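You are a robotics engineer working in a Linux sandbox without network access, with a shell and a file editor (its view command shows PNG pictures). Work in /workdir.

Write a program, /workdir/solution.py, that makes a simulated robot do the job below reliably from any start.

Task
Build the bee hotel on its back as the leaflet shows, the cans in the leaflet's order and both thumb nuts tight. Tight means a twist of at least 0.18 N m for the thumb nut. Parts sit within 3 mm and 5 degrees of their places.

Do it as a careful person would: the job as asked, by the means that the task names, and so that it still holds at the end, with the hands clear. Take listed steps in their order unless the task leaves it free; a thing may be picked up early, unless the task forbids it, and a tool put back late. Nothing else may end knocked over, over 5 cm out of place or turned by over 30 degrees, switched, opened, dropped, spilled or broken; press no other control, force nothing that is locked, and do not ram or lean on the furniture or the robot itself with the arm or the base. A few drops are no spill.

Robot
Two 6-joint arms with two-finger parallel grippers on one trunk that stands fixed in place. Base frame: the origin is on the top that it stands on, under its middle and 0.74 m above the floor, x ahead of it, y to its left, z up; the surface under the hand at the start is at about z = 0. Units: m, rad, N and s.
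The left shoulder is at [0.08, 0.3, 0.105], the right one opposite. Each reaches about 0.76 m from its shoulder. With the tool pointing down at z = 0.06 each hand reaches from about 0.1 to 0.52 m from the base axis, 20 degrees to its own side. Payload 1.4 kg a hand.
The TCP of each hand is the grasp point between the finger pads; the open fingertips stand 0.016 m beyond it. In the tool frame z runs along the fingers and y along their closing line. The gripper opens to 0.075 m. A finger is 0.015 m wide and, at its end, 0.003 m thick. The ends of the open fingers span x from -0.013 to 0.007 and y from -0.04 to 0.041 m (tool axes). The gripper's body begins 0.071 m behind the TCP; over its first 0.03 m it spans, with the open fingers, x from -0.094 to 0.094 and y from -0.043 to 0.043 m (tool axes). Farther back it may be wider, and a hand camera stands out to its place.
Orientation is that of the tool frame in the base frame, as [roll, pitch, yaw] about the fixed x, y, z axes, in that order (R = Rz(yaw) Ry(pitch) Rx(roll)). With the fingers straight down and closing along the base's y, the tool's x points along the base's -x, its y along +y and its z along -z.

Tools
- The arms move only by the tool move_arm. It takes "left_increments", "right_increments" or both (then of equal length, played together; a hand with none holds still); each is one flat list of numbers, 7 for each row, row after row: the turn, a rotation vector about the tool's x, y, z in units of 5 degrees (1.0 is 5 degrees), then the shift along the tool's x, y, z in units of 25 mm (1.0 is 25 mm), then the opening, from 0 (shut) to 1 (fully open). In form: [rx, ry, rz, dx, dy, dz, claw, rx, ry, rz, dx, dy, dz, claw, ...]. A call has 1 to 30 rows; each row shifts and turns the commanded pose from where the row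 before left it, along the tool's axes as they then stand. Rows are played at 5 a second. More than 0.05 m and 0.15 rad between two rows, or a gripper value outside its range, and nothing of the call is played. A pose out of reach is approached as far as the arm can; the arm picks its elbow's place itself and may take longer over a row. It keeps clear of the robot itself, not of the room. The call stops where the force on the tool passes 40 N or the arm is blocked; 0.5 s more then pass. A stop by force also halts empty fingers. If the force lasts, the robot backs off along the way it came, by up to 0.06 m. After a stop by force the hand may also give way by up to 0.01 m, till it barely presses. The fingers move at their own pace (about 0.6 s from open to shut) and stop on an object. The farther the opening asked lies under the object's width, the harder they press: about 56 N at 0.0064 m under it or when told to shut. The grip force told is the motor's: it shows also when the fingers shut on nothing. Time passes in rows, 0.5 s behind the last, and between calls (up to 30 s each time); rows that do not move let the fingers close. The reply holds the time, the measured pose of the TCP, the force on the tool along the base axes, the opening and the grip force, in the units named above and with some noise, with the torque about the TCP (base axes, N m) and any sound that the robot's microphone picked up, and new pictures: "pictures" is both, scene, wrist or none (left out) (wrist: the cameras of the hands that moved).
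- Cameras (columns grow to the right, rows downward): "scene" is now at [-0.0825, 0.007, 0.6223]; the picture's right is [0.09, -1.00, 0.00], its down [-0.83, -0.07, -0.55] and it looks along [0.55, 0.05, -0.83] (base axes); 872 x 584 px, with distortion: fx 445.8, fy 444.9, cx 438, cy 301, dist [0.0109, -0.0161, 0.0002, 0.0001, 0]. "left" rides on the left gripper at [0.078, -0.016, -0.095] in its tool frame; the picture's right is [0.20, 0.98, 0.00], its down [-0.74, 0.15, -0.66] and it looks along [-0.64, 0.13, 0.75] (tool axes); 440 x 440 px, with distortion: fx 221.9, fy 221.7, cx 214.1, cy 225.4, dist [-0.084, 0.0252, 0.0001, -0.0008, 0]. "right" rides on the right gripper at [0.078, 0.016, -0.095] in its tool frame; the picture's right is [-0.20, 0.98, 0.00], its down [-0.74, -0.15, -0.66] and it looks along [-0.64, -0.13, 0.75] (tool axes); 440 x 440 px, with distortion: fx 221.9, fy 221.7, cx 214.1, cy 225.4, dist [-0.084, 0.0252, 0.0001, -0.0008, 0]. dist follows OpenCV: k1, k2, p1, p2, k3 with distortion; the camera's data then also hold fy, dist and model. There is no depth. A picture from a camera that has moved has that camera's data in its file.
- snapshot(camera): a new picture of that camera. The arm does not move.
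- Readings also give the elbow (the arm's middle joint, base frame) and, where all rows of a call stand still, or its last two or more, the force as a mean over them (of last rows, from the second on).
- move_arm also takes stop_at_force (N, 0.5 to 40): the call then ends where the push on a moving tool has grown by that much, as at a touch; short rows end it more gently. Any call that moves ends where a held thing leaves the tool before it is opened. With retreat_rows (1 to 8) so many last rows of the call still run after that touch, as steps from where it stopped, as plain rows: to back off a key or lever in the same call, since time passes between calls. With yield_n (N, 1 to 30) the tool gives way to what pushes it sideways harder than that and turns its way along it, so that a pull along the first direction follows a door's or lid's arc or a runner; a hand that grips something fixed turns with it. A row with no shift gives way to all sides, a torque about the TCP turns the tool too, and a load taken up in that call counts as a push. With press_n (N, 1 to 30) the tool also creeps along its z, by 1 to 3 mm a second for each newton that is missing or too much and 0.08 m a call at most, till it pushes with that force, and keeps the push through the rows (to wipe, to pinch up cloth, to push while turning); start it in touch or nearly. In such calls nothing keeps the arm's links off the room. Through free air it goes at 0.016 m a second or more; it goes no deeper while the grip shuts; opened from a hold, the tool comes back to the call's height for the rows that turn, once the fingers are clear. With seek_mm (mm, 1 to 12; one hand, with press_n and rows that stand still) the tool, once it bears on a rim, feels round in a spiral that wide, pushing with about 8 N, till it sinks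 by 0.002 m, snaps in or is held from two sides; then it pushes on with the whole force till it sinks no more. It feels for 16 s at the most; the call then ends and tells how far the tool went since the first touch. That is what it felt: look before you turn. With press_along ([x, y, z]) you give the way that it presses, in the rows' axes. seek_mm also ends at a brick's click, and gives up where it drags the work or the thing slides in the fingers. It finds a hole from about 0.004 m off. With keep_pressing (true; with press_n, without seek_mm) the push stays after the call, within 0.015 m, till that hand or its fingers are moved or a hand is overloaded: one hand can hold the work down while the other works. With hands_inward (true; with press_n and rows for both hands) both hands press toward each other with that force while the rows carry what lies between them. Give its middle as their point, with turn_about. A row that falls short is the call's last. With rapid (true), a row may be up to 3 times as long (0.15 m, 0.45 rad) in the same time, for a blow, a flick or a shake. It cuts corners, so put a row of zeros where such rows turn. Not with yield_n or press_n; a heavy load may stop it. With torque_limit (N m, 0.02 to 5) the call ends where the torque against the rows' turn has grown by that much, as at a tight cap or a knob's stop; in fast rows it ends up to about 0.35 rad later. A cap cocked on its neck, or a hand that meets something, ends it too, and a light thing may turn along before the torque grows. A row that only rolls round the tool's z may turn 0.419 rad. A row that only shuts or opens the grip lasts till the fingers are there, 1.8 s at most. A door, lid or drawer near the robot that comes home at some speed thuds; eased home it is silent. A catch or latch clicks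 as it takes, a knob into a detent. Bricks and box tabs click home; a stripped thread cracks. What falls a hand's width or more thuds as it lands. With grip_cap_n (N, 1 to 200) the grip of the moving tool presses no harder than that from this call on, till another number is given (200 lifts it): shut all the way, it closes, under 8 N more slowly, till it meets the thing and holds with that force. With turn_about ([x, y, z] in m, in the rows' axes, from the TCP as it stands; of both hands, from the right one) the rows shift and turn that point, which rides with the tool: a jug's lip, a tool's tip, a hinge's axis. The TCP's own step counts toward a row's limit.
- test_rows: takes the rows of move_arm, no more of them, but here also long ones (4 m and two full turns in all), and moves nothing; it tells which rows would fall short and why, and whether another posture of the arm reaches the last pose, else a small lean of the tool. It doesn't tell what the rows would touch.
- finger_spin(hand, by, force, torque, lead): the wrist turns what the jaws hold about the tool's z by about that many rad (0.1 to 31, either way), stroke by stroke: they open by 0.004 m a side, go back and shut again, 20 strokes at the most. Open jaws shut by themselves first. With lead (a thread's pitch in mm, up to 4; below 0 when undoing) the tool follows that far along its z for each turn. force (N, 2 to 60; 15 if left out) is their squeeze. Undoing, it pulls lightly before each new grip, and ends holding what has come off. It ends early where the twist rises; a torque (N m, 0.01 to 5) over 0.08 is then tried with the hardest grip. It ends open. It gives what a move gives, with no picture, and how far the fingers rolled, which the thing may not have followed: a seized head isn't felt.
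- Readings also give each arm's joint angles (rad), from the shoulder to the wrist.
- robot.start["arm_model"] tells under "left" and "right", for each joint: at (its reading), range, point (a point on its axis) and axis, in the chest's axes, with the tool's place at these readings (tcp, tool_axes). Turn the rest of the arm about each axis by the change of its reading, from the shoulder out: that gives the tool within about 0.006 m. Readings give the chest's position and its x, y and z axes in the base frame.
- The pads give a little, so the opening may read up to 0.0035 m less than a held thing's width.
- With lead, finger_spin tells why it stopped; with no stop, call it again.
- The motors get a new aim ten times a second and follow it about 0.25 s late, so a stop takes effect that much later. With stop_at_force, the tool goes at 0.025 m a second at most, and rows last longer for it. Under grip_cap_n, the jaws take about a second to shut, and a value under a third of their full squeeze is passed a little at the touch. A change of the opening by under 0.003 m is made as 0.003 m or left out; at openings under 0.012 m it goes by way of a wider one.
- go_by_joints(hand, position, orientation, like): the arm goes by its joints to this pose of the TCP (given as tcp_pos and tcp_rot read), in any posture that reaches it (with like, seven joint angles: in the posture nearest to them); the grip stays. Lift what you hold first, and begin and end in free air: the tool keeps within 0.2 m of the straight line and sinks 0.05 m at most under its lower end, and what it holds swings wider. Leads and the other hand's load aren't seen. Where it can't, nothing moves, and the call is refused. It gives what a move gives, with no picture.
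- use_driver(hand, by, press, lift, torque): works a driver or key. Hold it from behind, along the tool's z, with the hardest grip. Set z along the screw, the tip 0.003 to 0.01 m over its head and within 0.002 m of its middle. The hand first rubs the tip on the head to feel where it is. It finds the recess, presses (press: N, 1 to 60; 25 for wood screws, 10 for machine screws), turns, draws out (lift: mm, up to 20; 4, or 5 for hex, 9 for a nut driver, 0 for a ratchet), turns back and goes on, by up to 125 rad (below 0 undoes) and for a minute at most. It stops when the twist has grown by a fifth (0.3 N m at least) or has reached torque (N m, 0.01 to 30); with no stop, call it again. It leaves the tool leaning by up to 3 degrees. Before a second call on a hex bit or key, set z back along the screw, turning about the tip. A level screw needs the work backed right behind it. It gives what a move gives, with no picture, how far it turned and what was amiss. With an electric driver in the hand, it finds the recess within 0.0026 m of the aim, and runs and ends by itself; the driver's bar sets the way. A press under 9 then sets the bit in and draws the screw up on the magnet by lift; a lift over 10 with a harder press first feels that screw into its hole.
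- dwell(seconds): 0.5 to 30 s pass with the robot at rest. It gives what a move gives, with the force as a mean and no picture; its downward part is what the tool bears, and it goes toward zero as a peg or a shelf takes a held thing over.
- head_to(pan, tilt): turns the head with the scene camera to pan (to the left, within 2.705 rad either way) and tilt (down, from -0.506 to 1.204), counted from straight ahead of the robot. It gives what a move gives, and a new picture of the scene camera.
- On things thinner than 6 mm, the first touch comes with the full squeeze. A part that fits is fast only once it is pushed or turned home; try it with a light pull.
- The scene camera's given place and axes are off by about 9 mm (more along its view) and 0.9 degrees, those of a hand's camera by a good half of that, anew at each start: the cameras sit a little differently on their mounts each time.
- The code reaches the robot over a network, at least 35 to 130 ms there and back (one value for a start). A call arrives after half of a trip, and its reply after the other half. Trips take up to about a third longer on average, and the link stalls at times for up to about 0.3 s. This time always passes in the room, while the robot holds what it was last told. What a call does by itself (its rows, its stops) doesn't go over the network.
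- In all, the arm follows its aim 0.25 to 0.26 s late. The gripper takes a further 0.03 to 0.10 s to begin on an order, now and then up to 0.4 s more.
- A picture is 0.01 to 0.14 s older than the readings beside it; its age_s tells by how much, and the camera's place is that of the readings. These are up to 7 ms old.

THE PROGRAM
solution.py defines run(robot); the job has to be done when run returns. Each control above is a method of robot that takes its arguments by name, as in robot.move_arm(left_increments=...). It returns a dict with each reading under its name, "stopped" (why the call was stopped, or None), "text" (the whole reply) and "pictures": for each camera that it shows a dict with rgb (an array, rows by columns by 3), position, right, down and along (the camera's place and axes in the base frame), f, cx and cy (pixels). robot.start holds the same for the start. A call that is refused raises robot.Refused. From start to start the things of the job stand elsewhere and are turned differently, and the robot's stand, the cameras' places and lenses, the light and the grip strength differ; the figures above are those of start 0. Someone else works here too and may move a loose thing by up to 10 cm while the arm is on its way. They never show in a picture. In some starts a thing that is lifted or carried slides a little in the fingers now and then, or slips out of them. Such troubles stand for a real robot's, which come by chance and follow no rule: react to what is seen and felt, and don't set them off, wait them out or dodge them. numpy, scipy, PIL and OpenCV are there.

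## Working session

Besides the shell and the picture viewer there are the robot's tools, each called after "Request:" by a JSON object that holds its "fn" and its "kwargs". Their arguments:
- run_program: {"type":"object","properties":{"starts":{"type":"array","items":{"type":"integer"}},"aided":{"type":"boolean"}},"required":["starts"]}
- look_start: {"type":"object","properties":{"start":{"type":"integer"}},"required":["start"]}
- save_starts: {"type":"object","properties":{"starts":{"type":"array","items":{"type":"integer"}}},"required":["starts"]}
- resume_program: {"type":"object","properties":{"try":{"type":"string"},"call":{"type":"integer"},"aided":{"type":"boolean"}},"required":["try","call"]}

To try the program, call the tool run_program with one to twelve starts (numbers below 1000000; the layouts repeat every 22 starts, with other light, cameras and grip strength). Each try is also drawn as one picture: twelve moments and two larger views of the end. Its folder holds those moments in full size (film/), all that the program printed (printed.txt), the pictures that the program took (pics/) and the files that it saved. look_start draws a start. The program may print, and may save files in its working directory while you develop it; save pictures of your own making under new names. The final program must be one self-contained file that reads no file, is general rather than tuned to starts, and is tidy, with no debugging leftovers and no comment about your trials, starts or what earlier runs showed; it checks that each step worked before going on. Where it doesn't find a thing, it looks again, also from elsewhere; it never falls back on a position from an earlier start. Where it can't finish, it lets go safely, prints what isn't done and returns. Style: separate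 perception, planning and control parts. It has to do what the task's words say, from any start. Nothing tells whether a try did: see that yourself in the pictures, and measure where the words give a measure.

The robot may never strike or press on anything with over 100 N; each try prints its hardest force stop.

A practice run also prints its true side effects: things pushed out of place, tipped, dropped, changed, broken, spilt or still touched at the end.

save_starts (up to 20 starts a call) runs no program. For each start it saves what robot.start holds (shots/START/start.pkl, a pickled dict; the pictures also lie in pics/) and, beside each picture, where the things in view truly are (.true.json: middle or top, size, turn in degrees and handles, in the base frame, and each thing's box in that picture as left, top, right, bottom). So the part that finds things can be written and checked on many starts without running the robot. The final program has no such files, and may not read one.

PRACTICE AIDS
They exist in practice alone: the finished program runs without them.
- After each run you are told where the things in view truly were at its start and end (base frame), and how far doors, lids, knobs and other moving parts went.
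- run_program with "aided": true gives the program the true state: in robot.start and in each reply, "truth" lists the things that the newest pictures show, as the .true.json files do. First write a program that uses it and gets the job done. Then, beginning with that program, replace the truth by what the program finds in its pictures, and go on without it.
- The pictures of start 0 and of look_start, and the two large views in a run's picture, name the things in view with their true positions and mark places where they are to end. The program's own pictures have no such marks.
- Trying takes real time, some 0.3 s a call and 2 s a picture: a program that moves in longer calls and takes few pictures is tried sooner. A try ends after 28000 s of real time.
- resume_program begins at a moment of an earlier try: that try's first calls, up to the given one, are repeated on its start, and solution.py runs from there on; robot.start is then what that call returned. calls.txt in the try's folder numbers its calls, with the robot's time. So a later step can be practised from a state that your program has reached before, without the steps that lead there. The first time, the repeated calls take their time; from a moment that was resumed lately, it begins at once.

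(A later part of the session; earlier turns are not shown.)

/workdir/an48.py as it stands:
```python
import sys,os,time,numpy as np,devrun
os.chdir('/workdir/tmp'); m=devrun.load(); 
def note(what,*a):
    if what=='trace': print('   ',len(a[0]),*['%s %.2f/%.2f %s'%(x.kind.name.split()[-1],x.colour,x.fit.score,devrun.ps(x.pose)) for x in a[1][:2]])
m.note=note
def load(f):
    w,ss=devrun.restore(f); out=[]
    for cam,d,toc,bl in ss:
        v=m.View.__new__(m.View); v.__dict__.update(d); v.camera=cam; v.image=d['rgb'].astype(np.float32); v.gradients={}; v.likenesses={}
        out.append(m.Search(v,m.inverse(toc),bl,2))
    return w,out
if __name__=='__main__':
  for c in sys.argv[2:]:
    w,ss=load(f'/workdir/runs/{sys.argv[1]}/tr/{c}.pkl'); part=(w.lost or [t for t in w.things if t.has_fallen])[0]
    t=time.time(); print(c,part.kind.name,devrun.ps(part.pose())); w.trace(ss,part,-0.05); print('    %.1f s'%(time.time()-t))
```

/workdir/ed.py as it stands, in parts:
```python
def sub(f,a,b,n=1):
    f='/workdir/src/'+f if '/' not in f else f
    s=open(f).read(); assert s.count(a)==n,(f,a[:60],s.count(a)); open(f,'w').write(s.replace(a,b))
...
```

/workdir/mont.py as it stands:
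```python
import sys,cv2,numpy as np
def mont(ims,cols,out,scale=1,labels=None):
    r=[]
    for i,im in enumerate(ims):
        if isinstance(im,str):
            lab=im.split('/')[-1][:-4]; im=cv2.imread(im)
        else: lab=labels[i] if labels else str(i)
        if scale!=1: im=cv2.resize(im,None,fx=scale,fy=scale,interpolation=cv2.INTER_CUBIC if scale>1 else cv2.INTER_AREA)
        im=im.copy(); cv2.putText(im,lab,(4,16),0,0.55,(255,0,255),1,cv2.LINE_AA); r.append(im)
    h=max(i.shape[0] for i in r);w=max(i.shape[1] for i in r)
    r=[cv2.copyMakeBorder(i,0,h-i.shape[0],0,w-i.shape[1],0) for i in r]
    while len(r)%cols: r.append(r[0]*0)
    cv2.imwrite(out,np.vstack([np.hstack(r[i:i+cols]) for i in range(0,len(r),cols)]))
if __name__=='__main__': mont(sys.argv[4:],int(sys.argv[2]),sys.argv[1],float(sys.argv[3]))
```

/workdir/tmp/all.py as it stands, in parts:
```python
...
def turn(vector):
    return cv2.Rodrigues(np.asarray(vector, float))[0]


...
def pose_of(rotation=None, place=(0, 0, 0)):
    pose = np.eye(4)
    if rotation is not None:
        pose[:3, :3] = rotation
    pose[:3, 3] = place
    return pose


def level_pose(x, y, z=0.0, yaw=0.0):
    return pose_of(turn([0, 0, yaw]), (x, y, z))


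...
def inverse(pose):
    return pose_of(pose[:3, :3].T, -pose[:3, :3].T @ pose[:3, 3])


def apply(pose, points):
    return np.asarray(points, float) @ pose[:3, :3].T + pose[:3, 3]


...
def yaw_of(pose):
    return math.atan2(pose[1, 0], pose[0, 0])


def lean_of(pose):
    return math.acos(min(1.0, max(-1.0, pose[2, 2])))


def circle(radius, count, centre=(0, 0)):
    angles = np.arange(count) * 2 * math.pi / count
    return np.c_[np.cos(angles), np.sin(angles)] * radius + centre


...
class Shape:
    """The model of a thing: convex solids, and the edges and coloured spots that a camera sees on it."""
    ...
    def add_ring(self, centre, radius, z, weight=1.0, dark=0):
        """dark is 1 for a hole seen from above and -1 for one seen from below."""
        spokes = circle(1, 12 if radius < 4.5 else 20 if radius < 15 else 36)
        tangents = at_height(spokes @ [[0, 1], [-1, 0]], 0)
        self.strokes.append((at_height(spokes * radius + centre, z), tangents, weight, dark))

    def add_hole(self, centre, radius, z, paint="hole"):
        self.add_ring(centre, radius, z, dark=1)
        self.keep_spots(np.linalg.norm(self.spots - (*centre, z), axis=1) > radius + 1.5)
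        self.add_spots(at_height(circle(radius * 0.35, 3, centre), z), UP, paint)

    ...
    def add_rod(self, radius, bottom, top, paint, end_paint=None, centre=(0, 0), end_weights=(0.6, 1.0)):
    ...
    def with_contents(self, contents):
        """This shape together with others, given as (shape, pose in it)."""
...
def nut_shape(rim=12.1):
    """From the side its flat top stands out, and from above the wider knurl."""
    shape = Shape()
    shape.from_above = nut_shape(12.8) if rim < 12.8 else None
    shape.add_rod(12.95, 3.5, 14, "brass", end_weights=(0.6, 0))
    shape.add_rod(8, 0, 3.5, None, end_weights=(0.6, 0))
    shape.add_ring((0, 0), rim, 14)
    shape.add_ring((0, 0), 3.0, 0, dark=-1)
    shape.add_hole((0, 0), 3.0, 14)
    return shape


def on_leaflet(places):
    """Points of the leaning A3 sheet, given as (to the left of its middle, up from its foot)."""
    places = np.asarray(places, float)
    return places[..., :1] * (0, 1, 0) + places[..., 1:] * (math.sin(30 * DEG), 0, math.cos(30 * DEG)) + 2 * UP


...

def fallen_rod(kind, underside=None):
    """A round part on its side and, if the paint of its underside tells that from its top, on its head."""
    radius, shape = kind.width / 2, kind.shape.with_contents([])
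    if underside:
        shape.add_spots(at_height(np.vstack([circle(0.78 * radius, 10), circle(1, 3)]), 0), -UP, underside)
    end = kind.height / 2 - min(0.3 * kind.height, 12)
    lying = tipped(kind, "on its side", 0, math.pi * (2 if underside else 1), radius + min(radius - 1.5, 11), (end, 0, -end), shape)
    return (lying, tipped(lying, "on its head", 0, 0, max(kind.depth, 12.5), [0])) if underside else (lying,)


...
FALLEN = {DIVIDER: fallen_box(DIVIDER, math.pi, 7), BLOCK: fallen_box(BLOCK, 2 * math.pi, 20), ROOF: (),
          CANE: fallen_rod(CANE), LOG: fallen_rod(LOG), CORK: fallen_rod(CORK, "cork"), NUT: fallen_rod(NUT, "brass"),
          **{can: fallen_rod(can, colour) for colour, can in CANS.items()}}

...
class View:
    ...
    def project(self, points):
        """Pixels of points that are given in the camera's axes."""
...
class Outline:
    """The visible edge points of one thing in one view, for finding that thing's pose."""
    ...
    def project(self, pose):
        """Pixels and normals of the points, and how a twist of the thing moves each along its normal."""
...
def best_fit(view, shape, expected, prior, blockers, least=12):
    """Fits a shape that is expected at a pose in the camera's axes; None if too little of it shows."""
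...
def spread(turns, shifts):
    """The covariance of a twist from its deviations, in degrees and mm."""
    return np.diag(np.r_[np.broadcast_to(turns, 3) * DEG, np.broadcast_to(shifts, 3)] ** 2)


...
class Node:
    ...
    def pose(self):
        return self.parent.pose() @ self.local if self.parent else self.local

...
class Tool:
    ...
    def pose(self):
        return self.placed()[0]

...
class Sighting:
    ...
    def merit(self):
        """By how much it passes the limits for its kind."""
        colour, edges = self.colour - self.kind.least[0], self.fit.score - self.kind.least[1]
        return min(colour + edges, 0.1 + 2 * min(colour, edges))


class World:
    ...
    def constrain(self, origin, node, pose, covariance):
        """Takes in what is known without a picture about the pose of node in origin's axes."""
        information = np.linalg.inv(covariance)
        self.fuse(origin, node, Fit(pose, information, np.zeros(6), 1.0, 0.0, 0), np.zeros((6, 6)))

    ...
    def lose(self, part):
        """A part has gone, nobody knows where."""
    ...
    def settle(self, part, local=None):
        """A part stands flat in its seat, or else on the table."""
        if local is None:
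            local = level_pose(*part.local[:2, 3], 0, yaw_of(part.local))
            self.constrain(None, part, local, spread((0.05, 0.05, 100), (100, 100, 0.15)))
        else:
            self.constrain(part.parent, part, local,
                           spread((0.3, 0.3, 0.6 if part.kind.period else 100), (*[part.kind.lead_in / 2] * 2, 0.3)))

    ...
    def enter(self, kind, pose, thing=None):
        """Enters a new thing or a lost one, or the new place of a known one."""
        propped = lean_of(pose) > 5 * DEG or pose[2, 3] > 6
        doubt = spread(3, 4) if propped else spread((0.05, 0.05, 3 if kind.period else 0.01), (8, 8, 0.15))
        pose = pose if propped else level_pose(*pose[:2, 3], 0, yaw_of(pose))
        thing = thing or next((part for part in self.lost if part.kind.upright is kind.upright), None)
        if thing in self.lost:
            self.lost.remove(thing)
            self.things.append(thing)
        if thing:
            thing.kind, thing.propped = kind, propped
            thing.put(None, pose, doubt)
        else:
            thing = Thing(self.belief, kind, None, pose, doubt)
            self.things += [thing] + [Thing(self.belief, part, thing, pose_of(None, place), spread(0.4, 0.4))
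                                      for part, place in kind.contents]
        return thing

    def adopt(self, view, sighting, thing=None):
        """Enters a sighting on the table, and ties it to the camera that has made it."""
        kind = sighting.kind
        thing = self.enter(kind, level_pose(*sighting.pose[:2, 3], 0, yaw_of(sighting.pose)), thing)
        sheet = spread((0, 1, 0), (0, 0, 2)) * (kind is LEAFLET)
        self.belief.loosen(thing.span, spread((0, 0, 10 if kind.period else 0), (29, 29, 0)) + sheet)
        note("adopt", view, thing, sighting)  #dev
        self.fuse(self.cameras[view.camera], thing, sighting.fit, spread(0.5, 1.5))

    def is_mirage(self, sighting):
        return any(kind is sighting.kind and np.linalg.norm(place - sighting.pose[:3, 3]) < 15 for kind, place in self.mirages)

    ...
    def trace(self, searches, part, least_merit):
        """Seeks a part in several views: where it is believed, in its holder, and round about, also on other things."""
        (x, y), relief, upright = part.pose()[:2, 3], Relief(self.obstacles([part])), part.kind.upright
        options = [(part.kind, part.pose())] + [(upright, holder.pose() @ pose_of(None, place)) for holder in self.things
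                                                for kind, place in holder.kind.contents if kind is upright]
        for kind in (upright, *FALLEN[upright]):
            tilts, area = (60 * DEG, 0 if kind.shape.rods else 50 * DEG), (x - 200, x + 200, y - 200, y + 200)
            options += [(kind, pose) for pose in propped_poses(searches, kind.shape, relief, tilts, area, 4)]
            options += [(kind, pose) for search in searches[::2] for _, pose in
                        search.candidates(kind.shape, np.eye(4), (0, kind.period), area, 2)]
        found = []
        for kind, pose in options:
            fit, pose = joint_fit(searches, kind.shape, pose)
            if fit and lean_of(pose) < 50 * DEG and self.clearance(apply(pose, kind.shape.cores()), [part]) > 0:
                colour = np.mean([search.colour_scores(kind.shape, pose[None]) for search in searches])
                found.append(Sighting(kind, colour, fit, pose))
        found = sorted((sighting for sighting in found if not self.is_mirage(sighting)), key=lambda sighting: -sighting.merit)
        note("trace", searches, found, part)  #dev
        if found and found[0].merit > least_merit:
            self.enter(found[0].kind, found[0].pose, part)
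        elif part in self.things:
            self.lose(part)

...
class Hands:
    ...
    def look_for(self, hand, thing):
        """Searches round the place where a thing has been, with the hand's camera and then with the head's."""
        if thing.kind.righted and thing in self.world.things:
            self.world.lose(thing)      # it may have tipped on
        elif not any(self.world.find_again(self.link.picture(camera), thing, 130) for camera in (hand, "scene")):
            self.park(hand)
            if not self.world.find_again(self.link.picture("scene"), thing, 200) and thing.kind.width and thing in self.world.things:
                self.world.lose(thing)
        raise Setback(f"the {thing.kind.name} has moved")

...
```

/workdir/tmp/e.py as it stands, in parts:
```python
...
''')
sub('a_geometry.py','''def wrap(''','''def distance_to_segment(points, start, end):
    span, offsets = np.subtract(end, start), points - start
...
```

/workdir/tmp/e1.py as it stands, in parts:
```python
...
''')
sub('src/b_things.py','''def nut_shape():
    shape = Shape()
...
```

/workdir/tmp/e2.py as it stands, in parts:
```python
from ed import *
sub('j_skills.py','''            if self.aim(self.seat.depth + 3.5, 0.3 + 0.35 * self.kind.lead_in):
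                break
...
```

```bash
cd /workdir && grep -H "trace" runs/048*/log.txt | cut -c6-230 | sed 's/log.txt://' | awk '!/start11/ || NR%6==0' | head -70
```

```text
048_start11/ 185  327.2   trace 1 divider 0.63/0.58 (-116.4 527.1 1.1 y-0.4 l2.9) divider 0.57/0.56 (-116.4 539.7 -1.0 y-0.4 l3.3) side 0.89/0.56 (205.2 713.6 15.3 y0.9 l41.3)
048_start11/1109 1657.4   trace 5 roof 0.81/0.75 (434.9 93.4 31.4 y0.0 l46.8) roof 0.81/0.75 (434.9 93.4 31.4 y0.0 l46.8) roof 0.48/0.42 (387.4 48.4 -4.3 y-80.5 l7.5)
048_start11/1639 2657.1   trace 5 nut 0.42/0.35 (274.6 76.0 105.0 y-48.3 l28.4) nut 0.41/0.35 (302.0 153.3 99.7 y179.3 l37.6) side 0.39/0.34 (277.4 116.1 94.1 y-78.6 l7.0)
048_start11/2168 3674.4   trace 5 nut 0.46/0.34 (277.1 73.3 106.0 y120.5 l29.7) nut 0.39/0.34 (307.3 113.1 107.5 y171.7 l42.0) nut 0.39/0.30 (302.5 155.5 100.2 y179.8 l37.2)
048_start11/2696 4684.8   trace 5 side 0.38/0.37 (307.6 113.3 97.9 y-141.9 l1.4) nut 0.34/0.39 (275.4 108.0 108.1 y-61.9 l27.0) nut 0.34/0.35 (314.0 128.5 102.1 y-175.2 l40.6)
048_start11/3224 5693.4   trace 5 side 0.40/0.35 (277.9 114.6 93.9 y-90.5 l9.8) nut 0.38/0.35 (285.0 114.1 110.9 y-18.6 l28.3) nut 0.41/0.33 (284.7 113.9 100.2 y-4.3 l46.3)
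048_start16/  50  101.0   trace 3 divider 0.61/0.62 (497.1 431.3 8.1 y2.2 l1.1) divider 0.61/0.62 (497.0 431.3 8.0 y2.2 l1.0) divider 0.61/0.59 (497.2 431.4 8.1 y-177.8 l1.4)
048_start16/ 132  220.7   trace 5 divider 0.62/0.72 (430.1 317.9 -0.2 y128.3 l0.1) divider 0.62/0.72 (430.1 317.9 -0.2 y128.3 l0.1) divider 0.62/0.71 (430.0 318.0 -0.2 y128.3 l0.1)
048_start16/ 167  298.4   trace 5 divider 0.64/0.71 (430.9 312.1 -0.1 y124.0 l3.9) divider 0.64/0.71 (430.9 312.1 -0.1 y124.1 l3.9) divider 0.64/0.71 (430.9 312.1 -0.1 y124.1 l3.9)
048_start16/ 514  694.8   trace 4 side 0.89/0.79 (257.7 375.9 -1.2 y11.9 l1.1) side 0.89/0.79 (257.6 376.6 -1.2 y11.9 l2.2) side 0.89/0.79 (257.6 376.2 -1.2 y11.9 l1.5)
048_start16/ 677  964.7   trace 5 can 0.66/0.71 (287.6 209.1 9.1 y-9.4 l1.8) can 0.65/0.71 (287.5 209.2 9.0 y0.1 l1.9) can 0.65/0.71 (287.5 209.1 9.0 y0.1 l1.9)
048_start16/ 788 1133.9   trace 5 can 0.80/0.75 (282.1 96.5 44.5 y26.8 l31.5) can 0.80/0.75 (282.0 96.5 44.6 y-145.5 l31.6) can 0.80/0.74 (282.1 96.5 44.6 y-135.6 l31.5)
048_start16/ 931 1328.9   trace 5 can 0.60/0.72 (288.0 153.8 6.6 y1.1 l2.5) can 0.60/0.72 (288.0 153.8 6.6 y1.2 l2.5) can 0.60/0.72 (287.7 153.7 6.7 y2.7 l3.0)
048_start16/1005 1465.1   trace 5 side 0.75/0.62 (374.0 -58.1 -2.5 y63.2 l1.8) side 0.75/0.61 (373.9 -58.2 -2.5 y63.2 l2.1) side 0.75/0.61 (374.1 -58.2 -2.5 y63.2 l1.7)
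048_start16/1194 1762.2   trace 5 roof 0.95/0.88 (463.9 -133.8 0.1 y-6.3 l0.1) roof 0.95/0.88 (463.9 -133.8 0.1 y-6.3 l0.1) roof 0.95/0.88 (463.9 -133.8 0.1 y-6.3 l0.1)
048_start16/1289 1895.0   trace 5 nut 0.84/0.64 (514.0 -40.3 -1.8 y0.5 l10.3) nut 0.84/0.64 (513.3 -40.5 -1.3 y0.4 l11.1) nut 0.84/0.64 (514.1 -40.2 -1.9 y0.6 l10.0)
048_start16/1351 2042.8   trace 5 nut 0.86/0.64 (157.8 -131.5 -1.6 y0.3 l5.5) nut 0.86/0.64 (157.8 -131.5 -1.6 y0.3 l5.4) nut 0.86/0.64 (157.8 -131.5 -1.6 y0.3 l5.5)
048_start16/1423 2218.7   trace 5 nut 0.83/0.66 (120.1 -124.1 -1.2 y-0.3 l5.0) nut 0.83/0.66 (119.5 -123.8 -0.6 y-139.1 l7.4) nut 0.83/0.66 (120.3 -124.2 -1.2 y-0.3 l3.9)
048_start16/1653 2601.1   trace 5 nut 0.87/0.67 (174.1 -141.9 -0.7 y112.8 l12.3) nut 0.88/0.67 (174.7 -142.4 -1.6 y0.6 l9.4) nut 0.89/0.66 (174.7 -142.5 -1.6 y0.4 l9.3)
048_start20/ 220  326.2   trace 5 side 0.79/0.65 (409.5 97.7 0.8 y60.3 l1.6) side 0.78/0.64 (412.7 97.8 -2.7 y61.1 l1.6) side 0.78/0.64 (412.7 97.9 -2.7 y61.1 l1.6)
048_start20/ 552  758.9   trace 5 can 0.80/0.72 (379.3 330.8 -0.8 y1.6 l2.1) can 0.81/0.72 (379.2 330.7 -0.9 y-0.1 l2.0) can 0.80/0.72 (379.3 330.8 -0.9 y-80.2 l2.1)
048_start20/ 716 1016.3   trace 5 side 0.74/0.45 (502.6 38.3 1.7 y67.9 l1.8) side 0.74/0.42 (503.1 41.1 2.7 y67.8 l1.7) side 0.76/0.42 (496.4 32.3 3.9 y56.8 l11.0)
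048_start20/ 727 1062.2   trace 5 log 0.49/0.44 (558.8 66.2 -4.9 y-0.2 l6.6) log 0.58/0.42 (474.6 52.0 12.8 y-32.7 l49.6) log 0.51/0.40 (549.5 49.2 -0.4 y0.3 l13.8)
048_start20/ 813 1244.8   trace 5 side 0.74/0.59 (505.2 37.5 -1.0 y66.4 l1.4) side 0.74/0.59 (504.9 37.7 -1.0 y66.4 l2.0) side 0.74/0.59 (505.4 37.5 -1.1 y66.5 l1.3)
048_start20/ 906 1419.6   trace 5 roof 0.86/0.79 (454.9 117.6 16.1 y130.8 l22.1) roof 0.86/0.79 (454.9 117.6 16.1 y130.8 l22.1) roof 0.86/0.79 (454.9 117.6 16.1 y130.8 l22.1)
048_start3/  90  157.4   trace 5 side 0.56/0.69 (412.9 257.8 6.8 y178.8 l20.0) side 0.53/0.70 (414.3 255.8 -0.3 y178.8 l0.4) side 0.53/0.70 (414.3 255.8 -0.3 y178.8 l0.4)
048_start3/ 125  243.2   trace 5 side 0.51/0.73 (412.1 237.4 0.2 y-6.5 l0.4) side 0.51/0.73 (412.1 237.4 0.2 y-6.5 l0.4) side 0.51/0.73 (412.1 237.4 0.2 y-6.5 l0.4)
048_start3/ 145  310.9   trace 5 side 0.54/0.76 (428.6 251.0 -0.1 y173.2 l0.6) side 0.54/0.76 (428.7 251.0 -0.1 y173.2 l0.6) side 0.62/0.60 (427.8 248.0 6.5 y-6.0 l11.9)
048_start3/ 365  603.3   trace 5 block 0.72/0.81 (280.5 321.3 -0.0 y162.4 l0.2) block 0.72/0.81 (280.5 321.3 -0.0 y162.4 l0.2) block 0.72/0.81 (280.5 321.3 -0.0 y162.4 l0.2)
048_start3/ 402  693.5   trace 5 block 0.68/0.79 (297.3 305.9 -0.1 y-20.0 l0.4) block 0.68/0.79 (297.3 305.9 -0.1 y160.0 l0.4) block 0.68/0.79 (297.3 305.9 -0.1 y160.0 l0.4)
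048_start3/ 501  851.4   trace 5 side 0.72/0.72 (303.5 -163.9 27.0 y3.2 l0.3) side 0.67/0.60 (311.6 -164.1 24.8 y5.3 l4.8) cane 0.54/0.38 (330.4 -167.0 29.9 y-71.4 l49.6)
048_start3/ 779 1166.0   trace 3 side 0.80/0.65 (391.2 409.3 11.8 y171.6 l26.4) side 0.83/0.65 (392.3 406.5 12.5 y-8.4 l27.7) side 0.84/0.64 (392.4 409.7 12.3 y-8.2 l27.2)
048_start3/ 830 1285.4   trace 5 can 0.33/0.33 (-95.3 117.7 -3.1 y-0.1 l0.8) head 0.71/0.30 (130.3 -56.2 8.9 y-159.6 l38.2) can 0.30/0.27 (282.9 45.7 -22.9 y1.0 l9.6)
048_start3/ 920 1501.3   trace 5 side 0.86/0.74 (114.1 -79.7 -1.9 y-120.0 l6.8) side 0.86/0.73 (113.4 -79.4 -2.0 y-120.1 l5.1) side 0.86/0.73 (114.3 -79.8 -2.0 y-120.1 l7.1)
048_start3/1109 1767.0   trace 5 can 0.64/0.73 (283.1 63.6 7.5 y24.4 l1.8) can 0.63/0.73 (283.1 63.5 7.5 y-4.3 l1.9) can 0.62/0.73 (283.1 63.6 7.5 y5.4 l1.9)
048_start3/1218 1943.5   trace 5 can 0.64/0.69 (283.3 162.7 7.9 y-0.4 l2.5) can 0.64/0.69 (283.3 162.6 7.9 y-0.5 l2.5) can 0.64/0.69 (283.3 162.7 7.8 y-0.7 l2.5)
048_start3/1393 2212.1   trace 5 side 0.88/0.56 (482.3 -142.0 -0.5 y17.5 l3.2) side 0.91/0.54 (480.5 -142.0 2.0 y14.5 l8.5) side 0.93/0.53 (481.4 -142.0 0.9 y15.4 l5.5)
048_start3/1581 2490.8   trace 5 roof 0.94/0.77 (251.8 -91.7 22.7 y48.2 l12.1) roof 0.94/0.77 (251.8 -91.7 22.7 y48.2 l12.1) roof 0.94/0.77 (251.8 -91.7 22.7 y48.2 l12.1)
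048_start3/1704 2684.6   trace 5 nut 0.83/0.78 (153.8 14.3 0.1 y-0.2 l5.3) nut 0.83/0.78 (153.8 14.3 0.1 y-0.2 l5.3) nut 0.83/0.78 (153.8 14.3 0.2 y-0.2 l5.3)
048_start5/ 142  231.1   trace 5 block 0.72/0.84 (305.9 321.0 0.2 y-23.0 l0.1) block 0.71/0.84 (305.9 321.0 0.2 y157.0 l0.1) block 0.71/0.84 (305.9 321.0 0.2 y157.0 l0.1)
048_start5/ 177  317.9   trace 5 block 0.68/0.84 (311.0 325.7 0.4 y164.9 l0.3) block 0.68/0.84 (311.0 325.7 0.4 y164.9 l0.3) block 0.68/0.84 (311.0 325.7 0.4 y164.9 l0.3)
048_start5/ 517  752.5   trace 4 side 0.85/0.52 (325.1 364.5 -6.6 y19.7 l1.1) side 0.85/0.52 (325.1 364.4 -6.6 y19.7 l1.0) side 0.85/0.51 (325.2 364.2 -6.6 y19.7 l0.6)
048_start5/ 701 1046.5   trace 5 side 0.77/0.65 (349.5 -19.9 1.0 y48.1 l2.9) side 0.76/0.62 (349.9 -20.3 0.3 y47.8 l0.8) side 0.76/0.62 (349.8 -20.2 0.3 y47.8 l0.7)
048_start5/ 838 1296.7   trace 5 side 0.81/0.78 (478.9 -102.8 14.0 y-65.1 l2.2) side 0.81/0.78 (479.2 -102.7 14.1 y-65.1 l2.5) side 0.81/0.78 (478.8 -102.9 14.0 y-65.1 l2.1)
048_start5/ 957 1501.5   trace 5 roof 0.92/0.89 (472.6 -153.2 0.6 y-0.9 l0.2) roof 0.92/0.89 (472.6 -153.2 0.6 y-0.9 l0.2) roof 0.92/0.89 (472.6 -153.2 0.6 y-0.9 l0.2)
048_start5/1055 1663.8   trace 5 nut 0.82/0.80 (479.0 -180.8 0.1 y-0.3 l5.0) nut 0.82/0.79 (478.9 -180.8 0.1 y-0.3 l5.0) nut 0.82/0.79 (478.8 -180.8 0.3 y-111.1 l5.6)
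048_start8/  87  145.5   trace 5 divider 0.73/0.72 (365.4 306.6 35.9 y175.2 l16.6) side 0.55/0.51 (360.7 315.7 55.0 y-90.7 l37.1) divider 0.62/0.47 (384.5 312.1 26.6 y-177.3 l17.2)
048_start8/ 162  236.2   trace 3 block 0.80/0.66 (336.3 459.7 36.7 y40.0 l28.3) side 0.76/0.36 (353.4 492.2 6.5 y-26.7 l10.9) side 0.75/0.35 (354.2 495.2 6.8 y-25.9 l11.7)
048_start8/ 634  790.4   trace 5 side 0.88/0.77 (336.8 -63.0 -1.0 y-6.0 l2.4) side 0.88/0.77 (337.0 -61.4 -1.0 y-5.9 l1.6) side 0.88/0.77 (337.0 -61.1 -1.0 y-6.0 l2.4)
048_start8/ 725  946.3   trace 5 roof 0.91/0.82 (484.4 16.8 -0.5 y83.4 l0.3) roof 0.91/0.82 (484.4 16.8 -0.5 y83.4 l0.3) roof 0.91/0.82 (484.4 16.8 -0.5 y83.4 l0.3)
048_start8/ 822 1084.5   trace 5 nut 0.78/0.62 (225.0 180.6 -0.7 y-9.1 l14.4) nut 0.79/0.61 (225.5 180.7 -0.8 y-54.9 l11.5) nut 0.78/0.60 (225.5 180.9 -0.8 y0.2 l11.3)
048_start8/1099 1532.1   trace 5 nut 0.80/0.61 (154.3 134.4 -1.6 y-130.5 l11.7) nut 0.79/0.61 (154.2 133.9 -1.4 y0.4 l10.3) nut 0.79/0.61 (154.3 134.0 -1.4 y0.3 l10.0)
```

```bash
cd /workdir && cat > an49.py <<'E'
import sys,itertools,numpy as np,cv2
from an48 import *
from mont import mont
H=[('048_start16',1289,514,-40.3),('048_start16',1351,157.8,-131.5),('048_start16',1423,120.1,-124.1),('048_start16',1653,174.5,-142.2),('048_start8',822,225.3,180.6),('048_start8',1099,154.3,134.2)]
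U=[('048_start3',1704,153.8,14.3),('048_start5',1055,479,-180.8)]
S={k[:2]:load(f'/workdir/runs/{k[0]}/tr/{k[1]}.pkl')[1] for k in H+U}
def jf(searches,shape,pose,d0):
    for _ in range(2):
        doubt,fits=d0,[]
        for s in searches:
            fit=m.best_fit(s.view,shape,s.to_camera@pose,doubt+m.spread(0.4,1.2),s.blockers,16)
            if fit: fits.append((fit,s)); pose,doubt=m.inverse(s.to_camera)@fit.pose,np.linalg.inv(np.linalg.inv(doubt)+0.2*fit.information)
    return fits,pose
lev=m.spread((0.1,0.1,0.1),(4,4,0.5))
if __name__=='__main__':
  head=m.FALLEN[m.NUT][1]; ims=[]
  for k in H+U:
    out=[]
    for kind in (m.NUT,head):
        fits,p=jf(S[k[:2]],kind.shape,m.level_pose(*k[2:]),lev); out.append(' '.join('%.2f'%f.score for f,s in fits)+' %.2f'%np.average([f.score for f,s in fits],weights=[f.count for f,s in fits])+devrun.ps(p))
    print(k[:2],*out,sep=' | ')
    for f,s in fits[:4]:
        if k not in H[::2]: continue
        c=s.view.project(m.apply(f.pose,(0,0,7))).round().astype(int); im=(255*(s.view.rgb[c[1]-25:c[1]+25,c[0]-25:c[0]+25,::-1]/255.)**.7).astype(np.uint8); im=cv2.resize(im,None,fx=6,fy=6,interpolation=cv2.INTER_CUBIC)
        for q in s.view.project(m.apply(f.pose,m.Outline(s.view,head.shape,f.pose,[]).points)): cv2.circle(im,tuple(np.round((q-c+25.5)*6-.5).astype(int).tolist()),2,(255,0,0),-1)
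        ims.append(im)
  mont(ims,4,'/workdir/tmp/a.png')
E
python3 an49.py
```

```text
('048_start16', 1289) | 0.54 0.55 0.52 0.53 0.59 0.55(515.4 -41.5 0.5 y-0.0 l0.2) | 0.57 0.60 0.60 0.63 0.65 0.61(515.2 -41.5 0.7 y0.0 l0.3)
('048_start16', 1351) | 0.58 0.58 0.66 0.62 0.67 0.62(158.4 -131.2 -1.2 y0.0 l0.1) | 0.71 0.51 0.58 0.67 0.52 0.60(158.7 -131.4 -0.5 y0.0 l0.2)
('048_start16', 1423) | 0.56 0.52 0.72 0.73 0.69 0.65(120.4 -124.8 -1.4 y-0.0 l0.2) | 0.69 0.51 0.82 0.77 0.60 0.68(120.4 -124.8 -0.2 y0.0 l0.2)
('048_start16', 1653) | 0.55 0.55 0.71 0.72 0.64 0.63(175.4 -143.8 -2.5 y-0.0 l0.2) | 0.67 0.51 0.78 0.79 0.54 0.66(175.5 -143.9 -0.5 y0.0 l0.3)
('048_start8', 822) | 0.56 0.54 0.50 0.37 0.70 0.54(227.5 180.8 -1.9 y-0.0 l0.1) | 0.54 0.59 0.51 0.52 0.53 0.54(227.7 180.8 0.5 y-0.0 l0.2)
('048_start8', 1099) | 0.51 0.55 0.57 0.48 0.73 0.57(155.0 133.0 -0.2 y-0.0 l0.1) | 0.68 0.55 0.48 0.48 0.53 0.55(155.8 133.4 -0.2 y-0.0 l0.2)
('048_start3', 1704) | 0.71 0.76 0.81 0.72 0.78 0.76(154.6 13.9 -0.1 y-0.0 l0.2) | 0.46 0.52 0.52 0.53 0.52 0.51(154.3 14.0 0.8 y-0.0 l0.1)
('048_start5', 1055) | 0.74 0.74 0.79 0.73 0.82 0.76(479.7 -180.4 -0.2 y-0.0 l0.3) | 0.44 0.30 0.27 0.34 0.33 0.33(479.7 -185.9 -0.0 y0.0 l0.1)
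```

View /workdir/tmp/a.png

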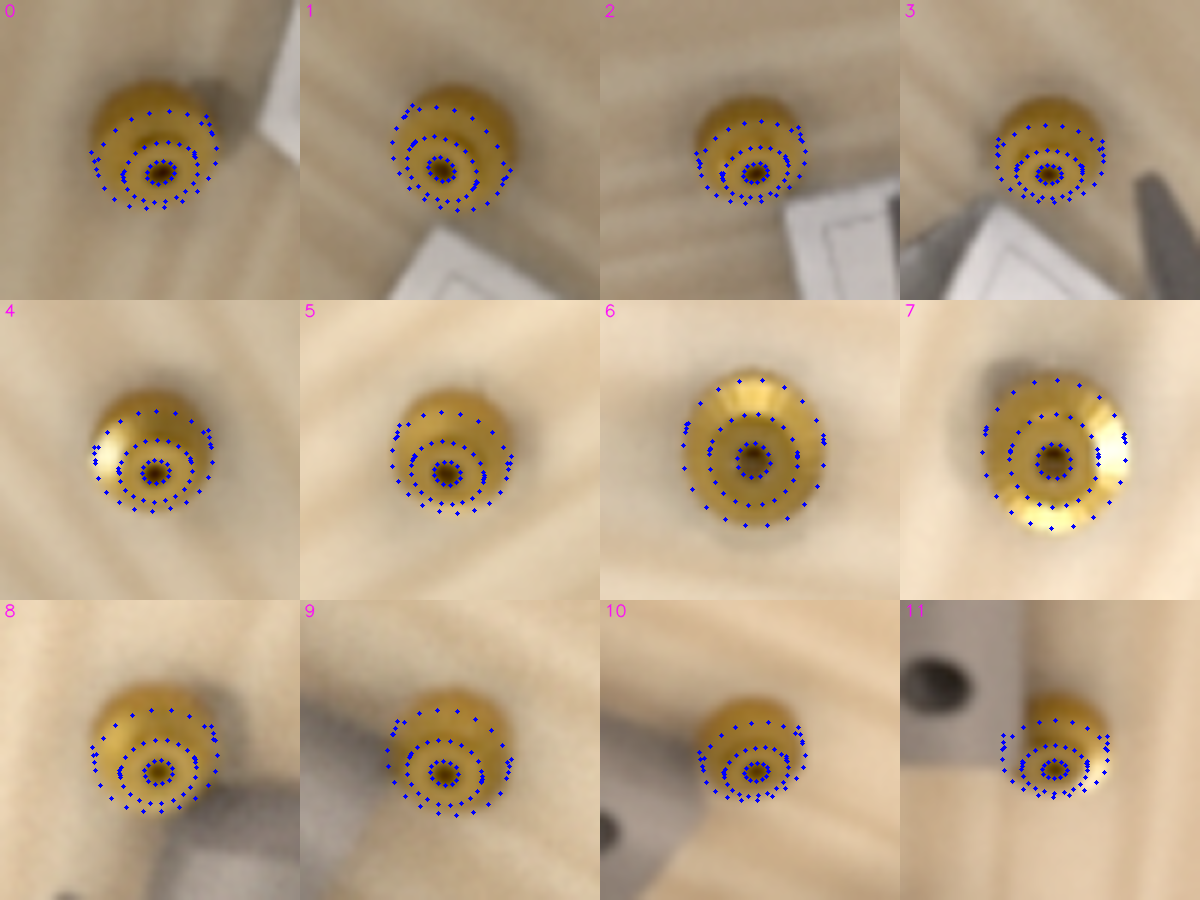

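```bash
cd /workdir && cat > an50.py <<'E'
from an49 import *
def mk(z0,zt,R,rc,w1,w2,rh):
    s=m.Shape(); s.add_rod(R,z0,zt,'brass',end_weights=(w1,1)); s.add_rod(rc,0,z0,None,end_weights=(w2,0)); s.add_ring((0,0),rh,0,dark=-1); s.add_hole((0,0),3,14)
    q=m.pose_of(m.turn([np.pi,0,0]),(0,0,14)); return m.Shape().with_contents([(s,q)])
def sc(shape,ks):
    o=[]
    for k in ks:
        fits,p=jf(S[k[:2]],shape,m.level_pose(*k[2:]),lev); o.append(np.average([f.score for f,s in fits],weights=[f.count for f,s in fits]))
    return np.array(o)
p=[4.5,13.5,12.9,8,0.6,0.6,3]
for it in range(2):
  for i,vals in ((0,(3.5,4.2,5,5.6,6.2,7)),(1,(12.6,13,13.5,14)),(2,(12.5,12.75,12.95,13.2)),(3,(7,7.5,8,8.5)),(6,(2.6,2.8,3,3.2))):
    r=[sc(mk(*p[:i],v,*p[i+1:]),H).mean() for v in vals]; p[i]=vals[int(np.argmax(r))]; print(i,vals,np.round(r,3))
print(p)
for w1,w2 in ((.6,.6),(.6,.3),(1,.3),(.3,.3)):
    p[4:6]=w1,w2; print(w1,w2,sc(mk(*p),H),sc(mk(*p),U))
E
python3 an50.py
```

```text
0 (3.5, 4.2, 5, 5.6, 6.2, 7) [0.65 0.67 0.68 0.68 0.68 0.66]
1 (12.6, 13, 13.5, 14) [0.67 0.68 0.68 0.68]
2 (12.5, 12.75, 12.95, 13.2) [0.65 0.68 0.68 0.67]
3 (7, 7.5, 8, 8.5) [0.65 0.67 0.68 0.67]
6 (2.6, 2.8, 3, 3.2) [0.69 0.69 0.68 0.66]
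0 (3.5, 4.2, 5, 5.6, 6.2, 7) [0.66 0.68 0.69 0.69 0.69 0.67]
1 (12.6, 13, 13.5, 14) [0.69 0.69 0.69 0.69]
2 (12.5, 12.75, 12.95, 13.2) [0.67 0.69 0.69 0.68]
3 (7, 7.5, 8, 8.5) [0.66 0.69 0.69 0.68]
6 (2.6, 2.8, 3, 3.2) [0.69 0.69 0.68 0.66]
[5.6, 13.5, 12.95, 8, 0.6, 0.6, 2.6]
0.6 0.6 [0.73 0.68 0.72 0.71 0.65 0.67] [0.47 0.51]
0.6 0.3 [0.76 0.73 0.75 0.73 0.68 0.71] [0.53 0.53]
1 0.3 [0.77 0.73 0.75 0.74 0.67 0.7 ] [0.54 0.58]
0.3 0.3 [0.75 0.73 0.75 0.73 0.69 0.71] [0.52 0.47]
```

```bash
cd /workdir && cat ed.py && cat > tmp/e3.py <<'E'
from ed import *
sub('b_things','''def on_leaflet(places):''','''def fallen_nut_shape():
    """With the edges that show from the side and from below."""
    shape = Shape()
    shape.add_rod(12.95, 5.2, 13.6, "brass")
    shape.add_rod(8, 0, 5.2, None, end_weights=(0.3, 0))
    shape.add_ring((0, 0), 2.8, 0, dark=-1)
    shape.add_hole((0, 0), 3.0, 13.6)
    return shape


def on_leaflet(places):''')
sub('b_things','''    shape.add_ring((0, 0), rim, 14)
    shape.add_ring((0, 0), 3.0, 0, dark=-1)
''','''    shape.add_ring((0, 0), rim, 14)
''')
sub('b_things','''def fallen_rod(kind, underside=None):''','''def fallen_rod(kind, underside=None, shape=None):''')
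sub('b_things','''kind.width / 2, kind.shape.with_contents([])''','''kind.width / 2, shape or kind.shape.with_contents([])''')
sub('b_things','''CORK: fallen_rod(CORK, "cork"), NUT: fallen_rod(NUT, "brass"),
          **{can''','''CORK: fallen_rod(CORK, "cork"),
          NUT: fallen_rod(NUT, "brass", fallen_nut_shape()), **{can''')
sub('a_geometry','''def circle(''','''def is_propped(pose):
    """Whether a thing at this pose has to rest on something else than the table."""
    return lean_of(pose) > 5 * DEG or pose[2, 3] > 6


def flattened(pose):
    return level_pose(*pose[:2, 3], 0, yaw_of(pose))


def circle(''')
sub('e_search','''    for _ in range(2):
        doubt, fits = spread(4, 4), []
''','''    pose, prior = (pose, spread(4, 4)) if is_propped(pose) else (flattened(pose), spread((0.2, 0.2, 4), (4, 4, 1)))
    for _ in range(2):
        doubt, fits = prior, []
''')
sub('g_scene','''        return min(colour + edges, 0.1 + 2 * min(colour, edges))''','''        return min(colour + edges, 0.1 + 2 * min(colour, edges))''')
sub('g_scene','''            local = level_pose(*part.local[:2, 3], 0, yaw_of(part.local))
            self.constrain(None, part, local, spread''','''            self.constrain(None, part, flattened(part.local), spread''')
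sub('g_scene','''        propped = lean_of(pose) > 5 * DEG or pose[2, 3] > 6
''','''        propped = is_propped(pose)
''')
sub('g_scene','''pose if propped else level_pose(*pose[:2, 3], 0, yaw_of(pose))''','''pose if propped else flattened(pose)''')
sub('g_scene','''self.enter(kind, level_pose(*sighting.pose[:2, 3], 0, yaw_of(sighting.pose)), thing)''','''self.enter(kind, flattened(sighting.pose), thing)''')
sub('g_scene','''        found = sorted((sighting for sighting in found if not self.is_mirage(sighting)), key=lambda sighting: -sighting.merit)
''','''        found = sorted((sighting for sighting in found if not self.is_mirage(sighting)),
                       key=lambda sighting: 0.05 * is_propped(sighting.pose) - sighting.merit)
''')
sub('j_skills','''        if thing.kind.righted and thing in self.world.things:
            self.world.lose(thing)      # it may have tipped on''','''        if thing.has_fallen and thing in self.world.things:
            self.world.lose(thing)      # it may lie another way up''')
E
cp -r src bak/src_ctx14a; PYTHONPATH=. python3 tmp/e3.py && sed -i 's/for x in a\[1\]\[:2\]/for x in a[1][:1]+[y for y in a[1] if y.kind is not a[1][0].kind][:1]/' an48.py && (python3 an48.py 048_start16 1289 1351 1423 1653 132 167 514 1005; python3 an48.py 048_start8 822 1099) & (sleep 3; python3 an48.py 048_start3 90 1704 920 1393; python3 an48.py 048_start5 517 701 1055;python3 an48.py 048_start20 716 813 220) > tmp/o2.txt; wait; cat tmp/o2.txt
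```

```text
def sub(f,a,b,n=1):
    f='/workdir/src/'+f if '/' not in f else f
    s=open(f).read(); assert s.count(a)==n,(f,a[:60],s.count(a)); open(f,'w').write(s.replace(a,b))
def between(f,a,b,new):
    "replace from the start of a up to the start of b (None: the end)"
    f='/workdir/src/'+f if '/' not in f else f
    s=open(f).read(); assert s.count(a)==1,(f,a,s.count(a)); i=s.index(a); j=len(s) if b is None else s.index(b,i+1); open(f,'w').write(s[:i]+new+s[j:])
90 divider on its side (414.0 255.3 0.0 y178.9 l0.0)
    5 side 0.56/0.69 (412.9 257.8 6.8 y178.8 l20.0) side 0.53/0.70 (414.3 255.8 -0.3 y178.8 l0.4)
    15.0 s
1704 divider (316.9 114.1 9.3 y-179.8 l0.1)
    5 end 0.33/0.37 (320.1 106.5 -6.1 y31.1 l1.2) end 0.31/0.37 (366.2 -0.1 13.8 y36.9 l43.4)
    13.3 s
920 divider (316.6 114.5 9.4 y-179.8 l0.1)
    5 side 0.47/0.48 (293.2 114.7 76.5 y-90.9 l8.2) side 0.36/0.42 (308.1 145.3 71.4 y-87.3 l24.6)
    14.2 s
1393 divider (316.8 114.1 9.4 y-179.8 l0.1)
    5 end 0.33/0.51 (206.3 20.4 8.0 y0.3 l20.2) side 0.30/0.64 (346.2 -91.7 -5.0 y92.6 l2.2)
    13.4 s
517 block (352.8 118.2 9.8 y-0.6 l0.2)
    4 block 0.30/0.63 (352.5 117.7 10.1 y-0.8 l0.3) end 0.22/0.42 (303.1 152.5 76.4 y-67.1 l34.4)
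    17.7 s
701 block (352.9 117.4 9.8 y-0.7 l0.2)
    5 block 0.31/0.63 (352.6 116.8 10.2 y-0.8 l0.1) side 0.30/0.35 (361.3 45.2 -11.1 y-4.4 l5.6)
    21.3 s
1055 block (352.9 116.9 9.7 y-0.7 l0.2)
    5 block 0.31/0.70 (352.5 116.2 10.1 y-0.8 l0.1) side 0.30/0.46 (229.1 106.4 -0.5 y-89.9 l1.8)
    18.7 s
716 cane (243.0 168.9 32.0 y-158.2 l0.2)
    5 cane 0.39/0.87 (226.0 81.9 73.1 y9.5 l16.8) side 0.41/0.50 (245.6 172.6 92.3 y-149.7 l44.5)
    7.7 s
813 cane (242.9 168.9 32.0 y-158.3 l0.2)
    5 side 0.40/0.55 (229.9 165.1 92.9 y-170.4 l36.4) cane 0.39/0.71 (255.9 174.7 74.2 y-172.6 l34.1)
    8.3 s
220 cane on its side (407.1 91.9 -0.0 y60.4 l0.0)
    5 side 0.79/0.65 (409.5 97.7 0.8 y60.3 l1.6) side 0.78/0.64 (412.7 97.8 -2.7 y61.1 l1.6)
    9.2 sTraceback (most recent call last):
  File "/workdir/tmp/e3.py", line 2, in <module>
    sub('b_things','''def on_leaflet(places):''','''def fallen_nut_shape():
    ~~~^^^^^^^^^^^^^^^^^^^^^^^^^^^^^^^^^^^^^^^^^^^^^^^^^^^^^^^^^^^^^^^^^^^^
        """With the edges that show from the side and from below."""
        ^^^^^^^^^^^^^^^^^^^^^^^^^^^^^^^^^^^^^^^^^^^^^^^^^^^^^^^^^^^^
    ...<7 lines>...
    
    
    def on_leaflet(places):''')
    ^^^^^^^^^^^^^^^^^^^^^^^^^^^
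  File "/workdir/ed.py", line 3, in sub
    s=open(f).read(); assert s.count(a)==n,(f,a[:60],s.count(a)); open(f,'w').write(s.replace(a,b))
      ~~~~^^^
FileNotFoundError: [Errno 2] No such file or directory: '/workdir/src/b_things'
```

```bash
cd /workdir && diff -rq src bak/src_ctx14a; pgrep -af "an48|an49" ; sed -i -E "s/^sub\('([a-k]_[a-z]+)'/sub('\1.py'/" tmp/e3.py && PYTHONPATH=. python3 tmp/e3.py && diff -r src bak/src_ctx14a | grep -c '^[<>]'; grep -n "x in a\[1\]" an48.py
```

```text
47
4:    if what=='trace': print('   ',len(a[0]),*['%s %.2f/%.2f %s'%(x.kind.name.split()[-1],x.colour,x.fit.score,devrun.ps(x.pose)) for x in a[1][:2]])
```

```bash
cd /workdir && python3 - <<'E'
s=open('an48.py').read()
s=s.replace("for x in a[1][:2]]","for x in a[1][:1]+[y for y in a[1] if y.kind is not a[1][0].kind][:1]]").replace("if t.has_fallen]","if t.has_fallen and not t.fitted]")
open('an48.py','w').write(s)
E
(python3 an48.py 048_start16 1289 1351 1423 1653 132 167 514 1005; python3 an48.py 048_start8 822 1099) > tmp/o1.txt 2>&1 & sleep 5; (python3 an48.py 048_start3 90 1704 920 1393; python3 an48.py 048_start5 517 701 1055;python3 an48.py 048_start20 716 813 220) > tmp/o2.txt 2>&1; wait; cat tmp/o1.txt tmp/o2.txt | grep -v ' s$'
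```

```text
1289 thumb nut on its head (515.7 -41.6 0.0 y0.0 l0.0)
    5 head 0.64/0.76 (515.4 -41.5 1.2 y-0.0 l0.1) nut 0.84/0.61 (512.8 -41.7 -0.8 y-160.0 l14.8)
1351 thumb nut (158.3 -131.1 -0.1 y0.0 l0.0)
    5 head 0.71/0.72 (158.9 -131.5 0.5 y0.1 l0.2) nut 0.86/0.62 (158.4 -131.2 -1.2 y-87.5 l0.1)
1423 thumb nut (120.0 -124.7 -0.1 y0.0 l0.0)
    5 head 0.70/0.75 (120.5 -124.9 0.9 y0.0 l0.3) nut 0.84/0.65 (120.4 -124.8 -1.4 y-0.0 l0.2)
1653 thumb nut (174.8 -143.6 -0.1 y0.0 l0.0)
    5 head 0.73/0.74 (175.5 -143.9 0.8 y0.0 l0.3) nut 0.87/0.67 (174.1 -141.9 -0.7 y112.8 l12.3)
132 divider (422.4 312.1 -0.0 y128.5 l0.0)
    5 divider 0.62/0.72 (430.3 317.7 -0.1 y128.3 l0.5) side 0.59/0.34 (306.7 294.5 67.0 y-29.7 l19.8)
167 divider (420.7 301.6 -0.0 y124.2 l0.0)
    5 divider 0.63/0.75 (432.6 309.2 0.0 y124.2 l0.6) side 0.47/0.49 (292.6 310.7 42.8 y-27.3 l36.6)
514 yellow can on its side (257.5 374.9 0.1 y11.8 l0.0)
    4 side 0.89/0.79 (257.7 375.9 -1.2 y11.9 l1.1) head 0.74/0.30 (242.3 385.5 -2.6 y-48.8 l38.5)
1005 cork on its side (371.9 -58.2 -0.0 y64.5 l0.0)
    5 side 0.75/0.61 (373.9 -58.2 -2.5 y63.2 l2.1) head 0.69/0.44 (385.1 -75.8 -15.5 y122.6 l43.9)
822 thumb nut (226.8 180.3 -0.1 y-0.0 l0.0)
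    5 head 0.66/0.68 (228.1 181.1 0.5 y0.0 l0.0) nut 0.78/0.62 (225.0 180.6 -0.7 y-9.1 l14.4)
1099 thumb nut (155.1 133.0 -0.0 y-0.0 l0.0)
    5 head 0.64/0.70 (155.8 133.4 0.8 y-0.1 l0.1) nut 0.74/0.57 (155.0 132.9 -0.1 y-0.0 l0.1)
90 divider on its side (414.0 255.3 0.0 y178.9 l0.0)
    5 side 0.54/0.70 (414.1 255.7 -0.1 y178.8 l0.3) divider 0.39/0.36 (415.0 262.1 -6.3 y88.2 l0.5)
1704 thumb nut (154.5 13.8 0.1 y0.0 l0.0)
    5 nut 0.84/0.76 (154.6 13.9 -0.1 y-0.0 l0.2) head 0.76/0.53 (154.6 14.0 1.1 y-0.0 l0.2)
920 yellow can on its side (111.7 -78.7 0.1 y-120.0 l0.0)
    5 side 0.86/0.73 (112.7 -78.9 -2.2 y-120.1 l3.1) can 0.33/0.33 (-95.2 112.8 -1.4 y0.1 l0.1)
1393 cork on its side (480.6 -142.9 0.0 y17.8 l0.0)
    5 side 0.91/0.53 (482.2 -141.8 -0.2 y16.4 l0.1) head 0.65/0.39 (478.3 -148.5 1.1 y150.3 l36.9)
517 yellow can on its side (322.5 366.6 -0.0 y19.9 l0.0)
    4 side 0.85/0.51 (324.8 364.9 -6.5 y19.6 l2.3) head 0.80/0.38 (289.0 360.0 15.0 y-6.8 l47.7)
701 cork on its side (350.0 -20.2 0.1 y48.9 l0.0)
    5 side 0.75/0.61 (349.7 -20.2 0.5 y47.9 l0.0) head 0.76/0.51 (353.5 -28.8 -5.5 y137.5 l26.2)
1055 thumb nut (479.6 -180.4 0.1 y-0.0 l0.0)
    5 nut 0.82/0.76 (479.7 -180.4 -0.2 y0.0 l0.3) head 0.73/0.54 (480.4 -180.7 3.5 y0.0 l0.2)
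716 log on its side (504.9 36.9 -0.2 y66.0 l0.0)
    5 side 0.74/0.57 (505.5 37.4 -1.0 y66.6 l1.1) log 0.56/0.39 (545.4 56.6 3.9 y0.0 l0.0)
813 log on its side (504.2 36.3 -0.1 y65.4 l0.0)
    5 side 0.74/0.59 (505.4 37.4 -0.9 y66.5 l1.1) log 0.58/0.40 (472.6 52.2 14.5 y-22.2 l45.8)
220 cane on its side (407.1 91.9 -0.0 y60.4 l0.0)
    5 side 0.79/0.65 (409.6 97.4 0.9 y60.2 l0.2) cane 0.34/0.45 (312.0 -51.7 0.4 y0.0 l0.0)
```

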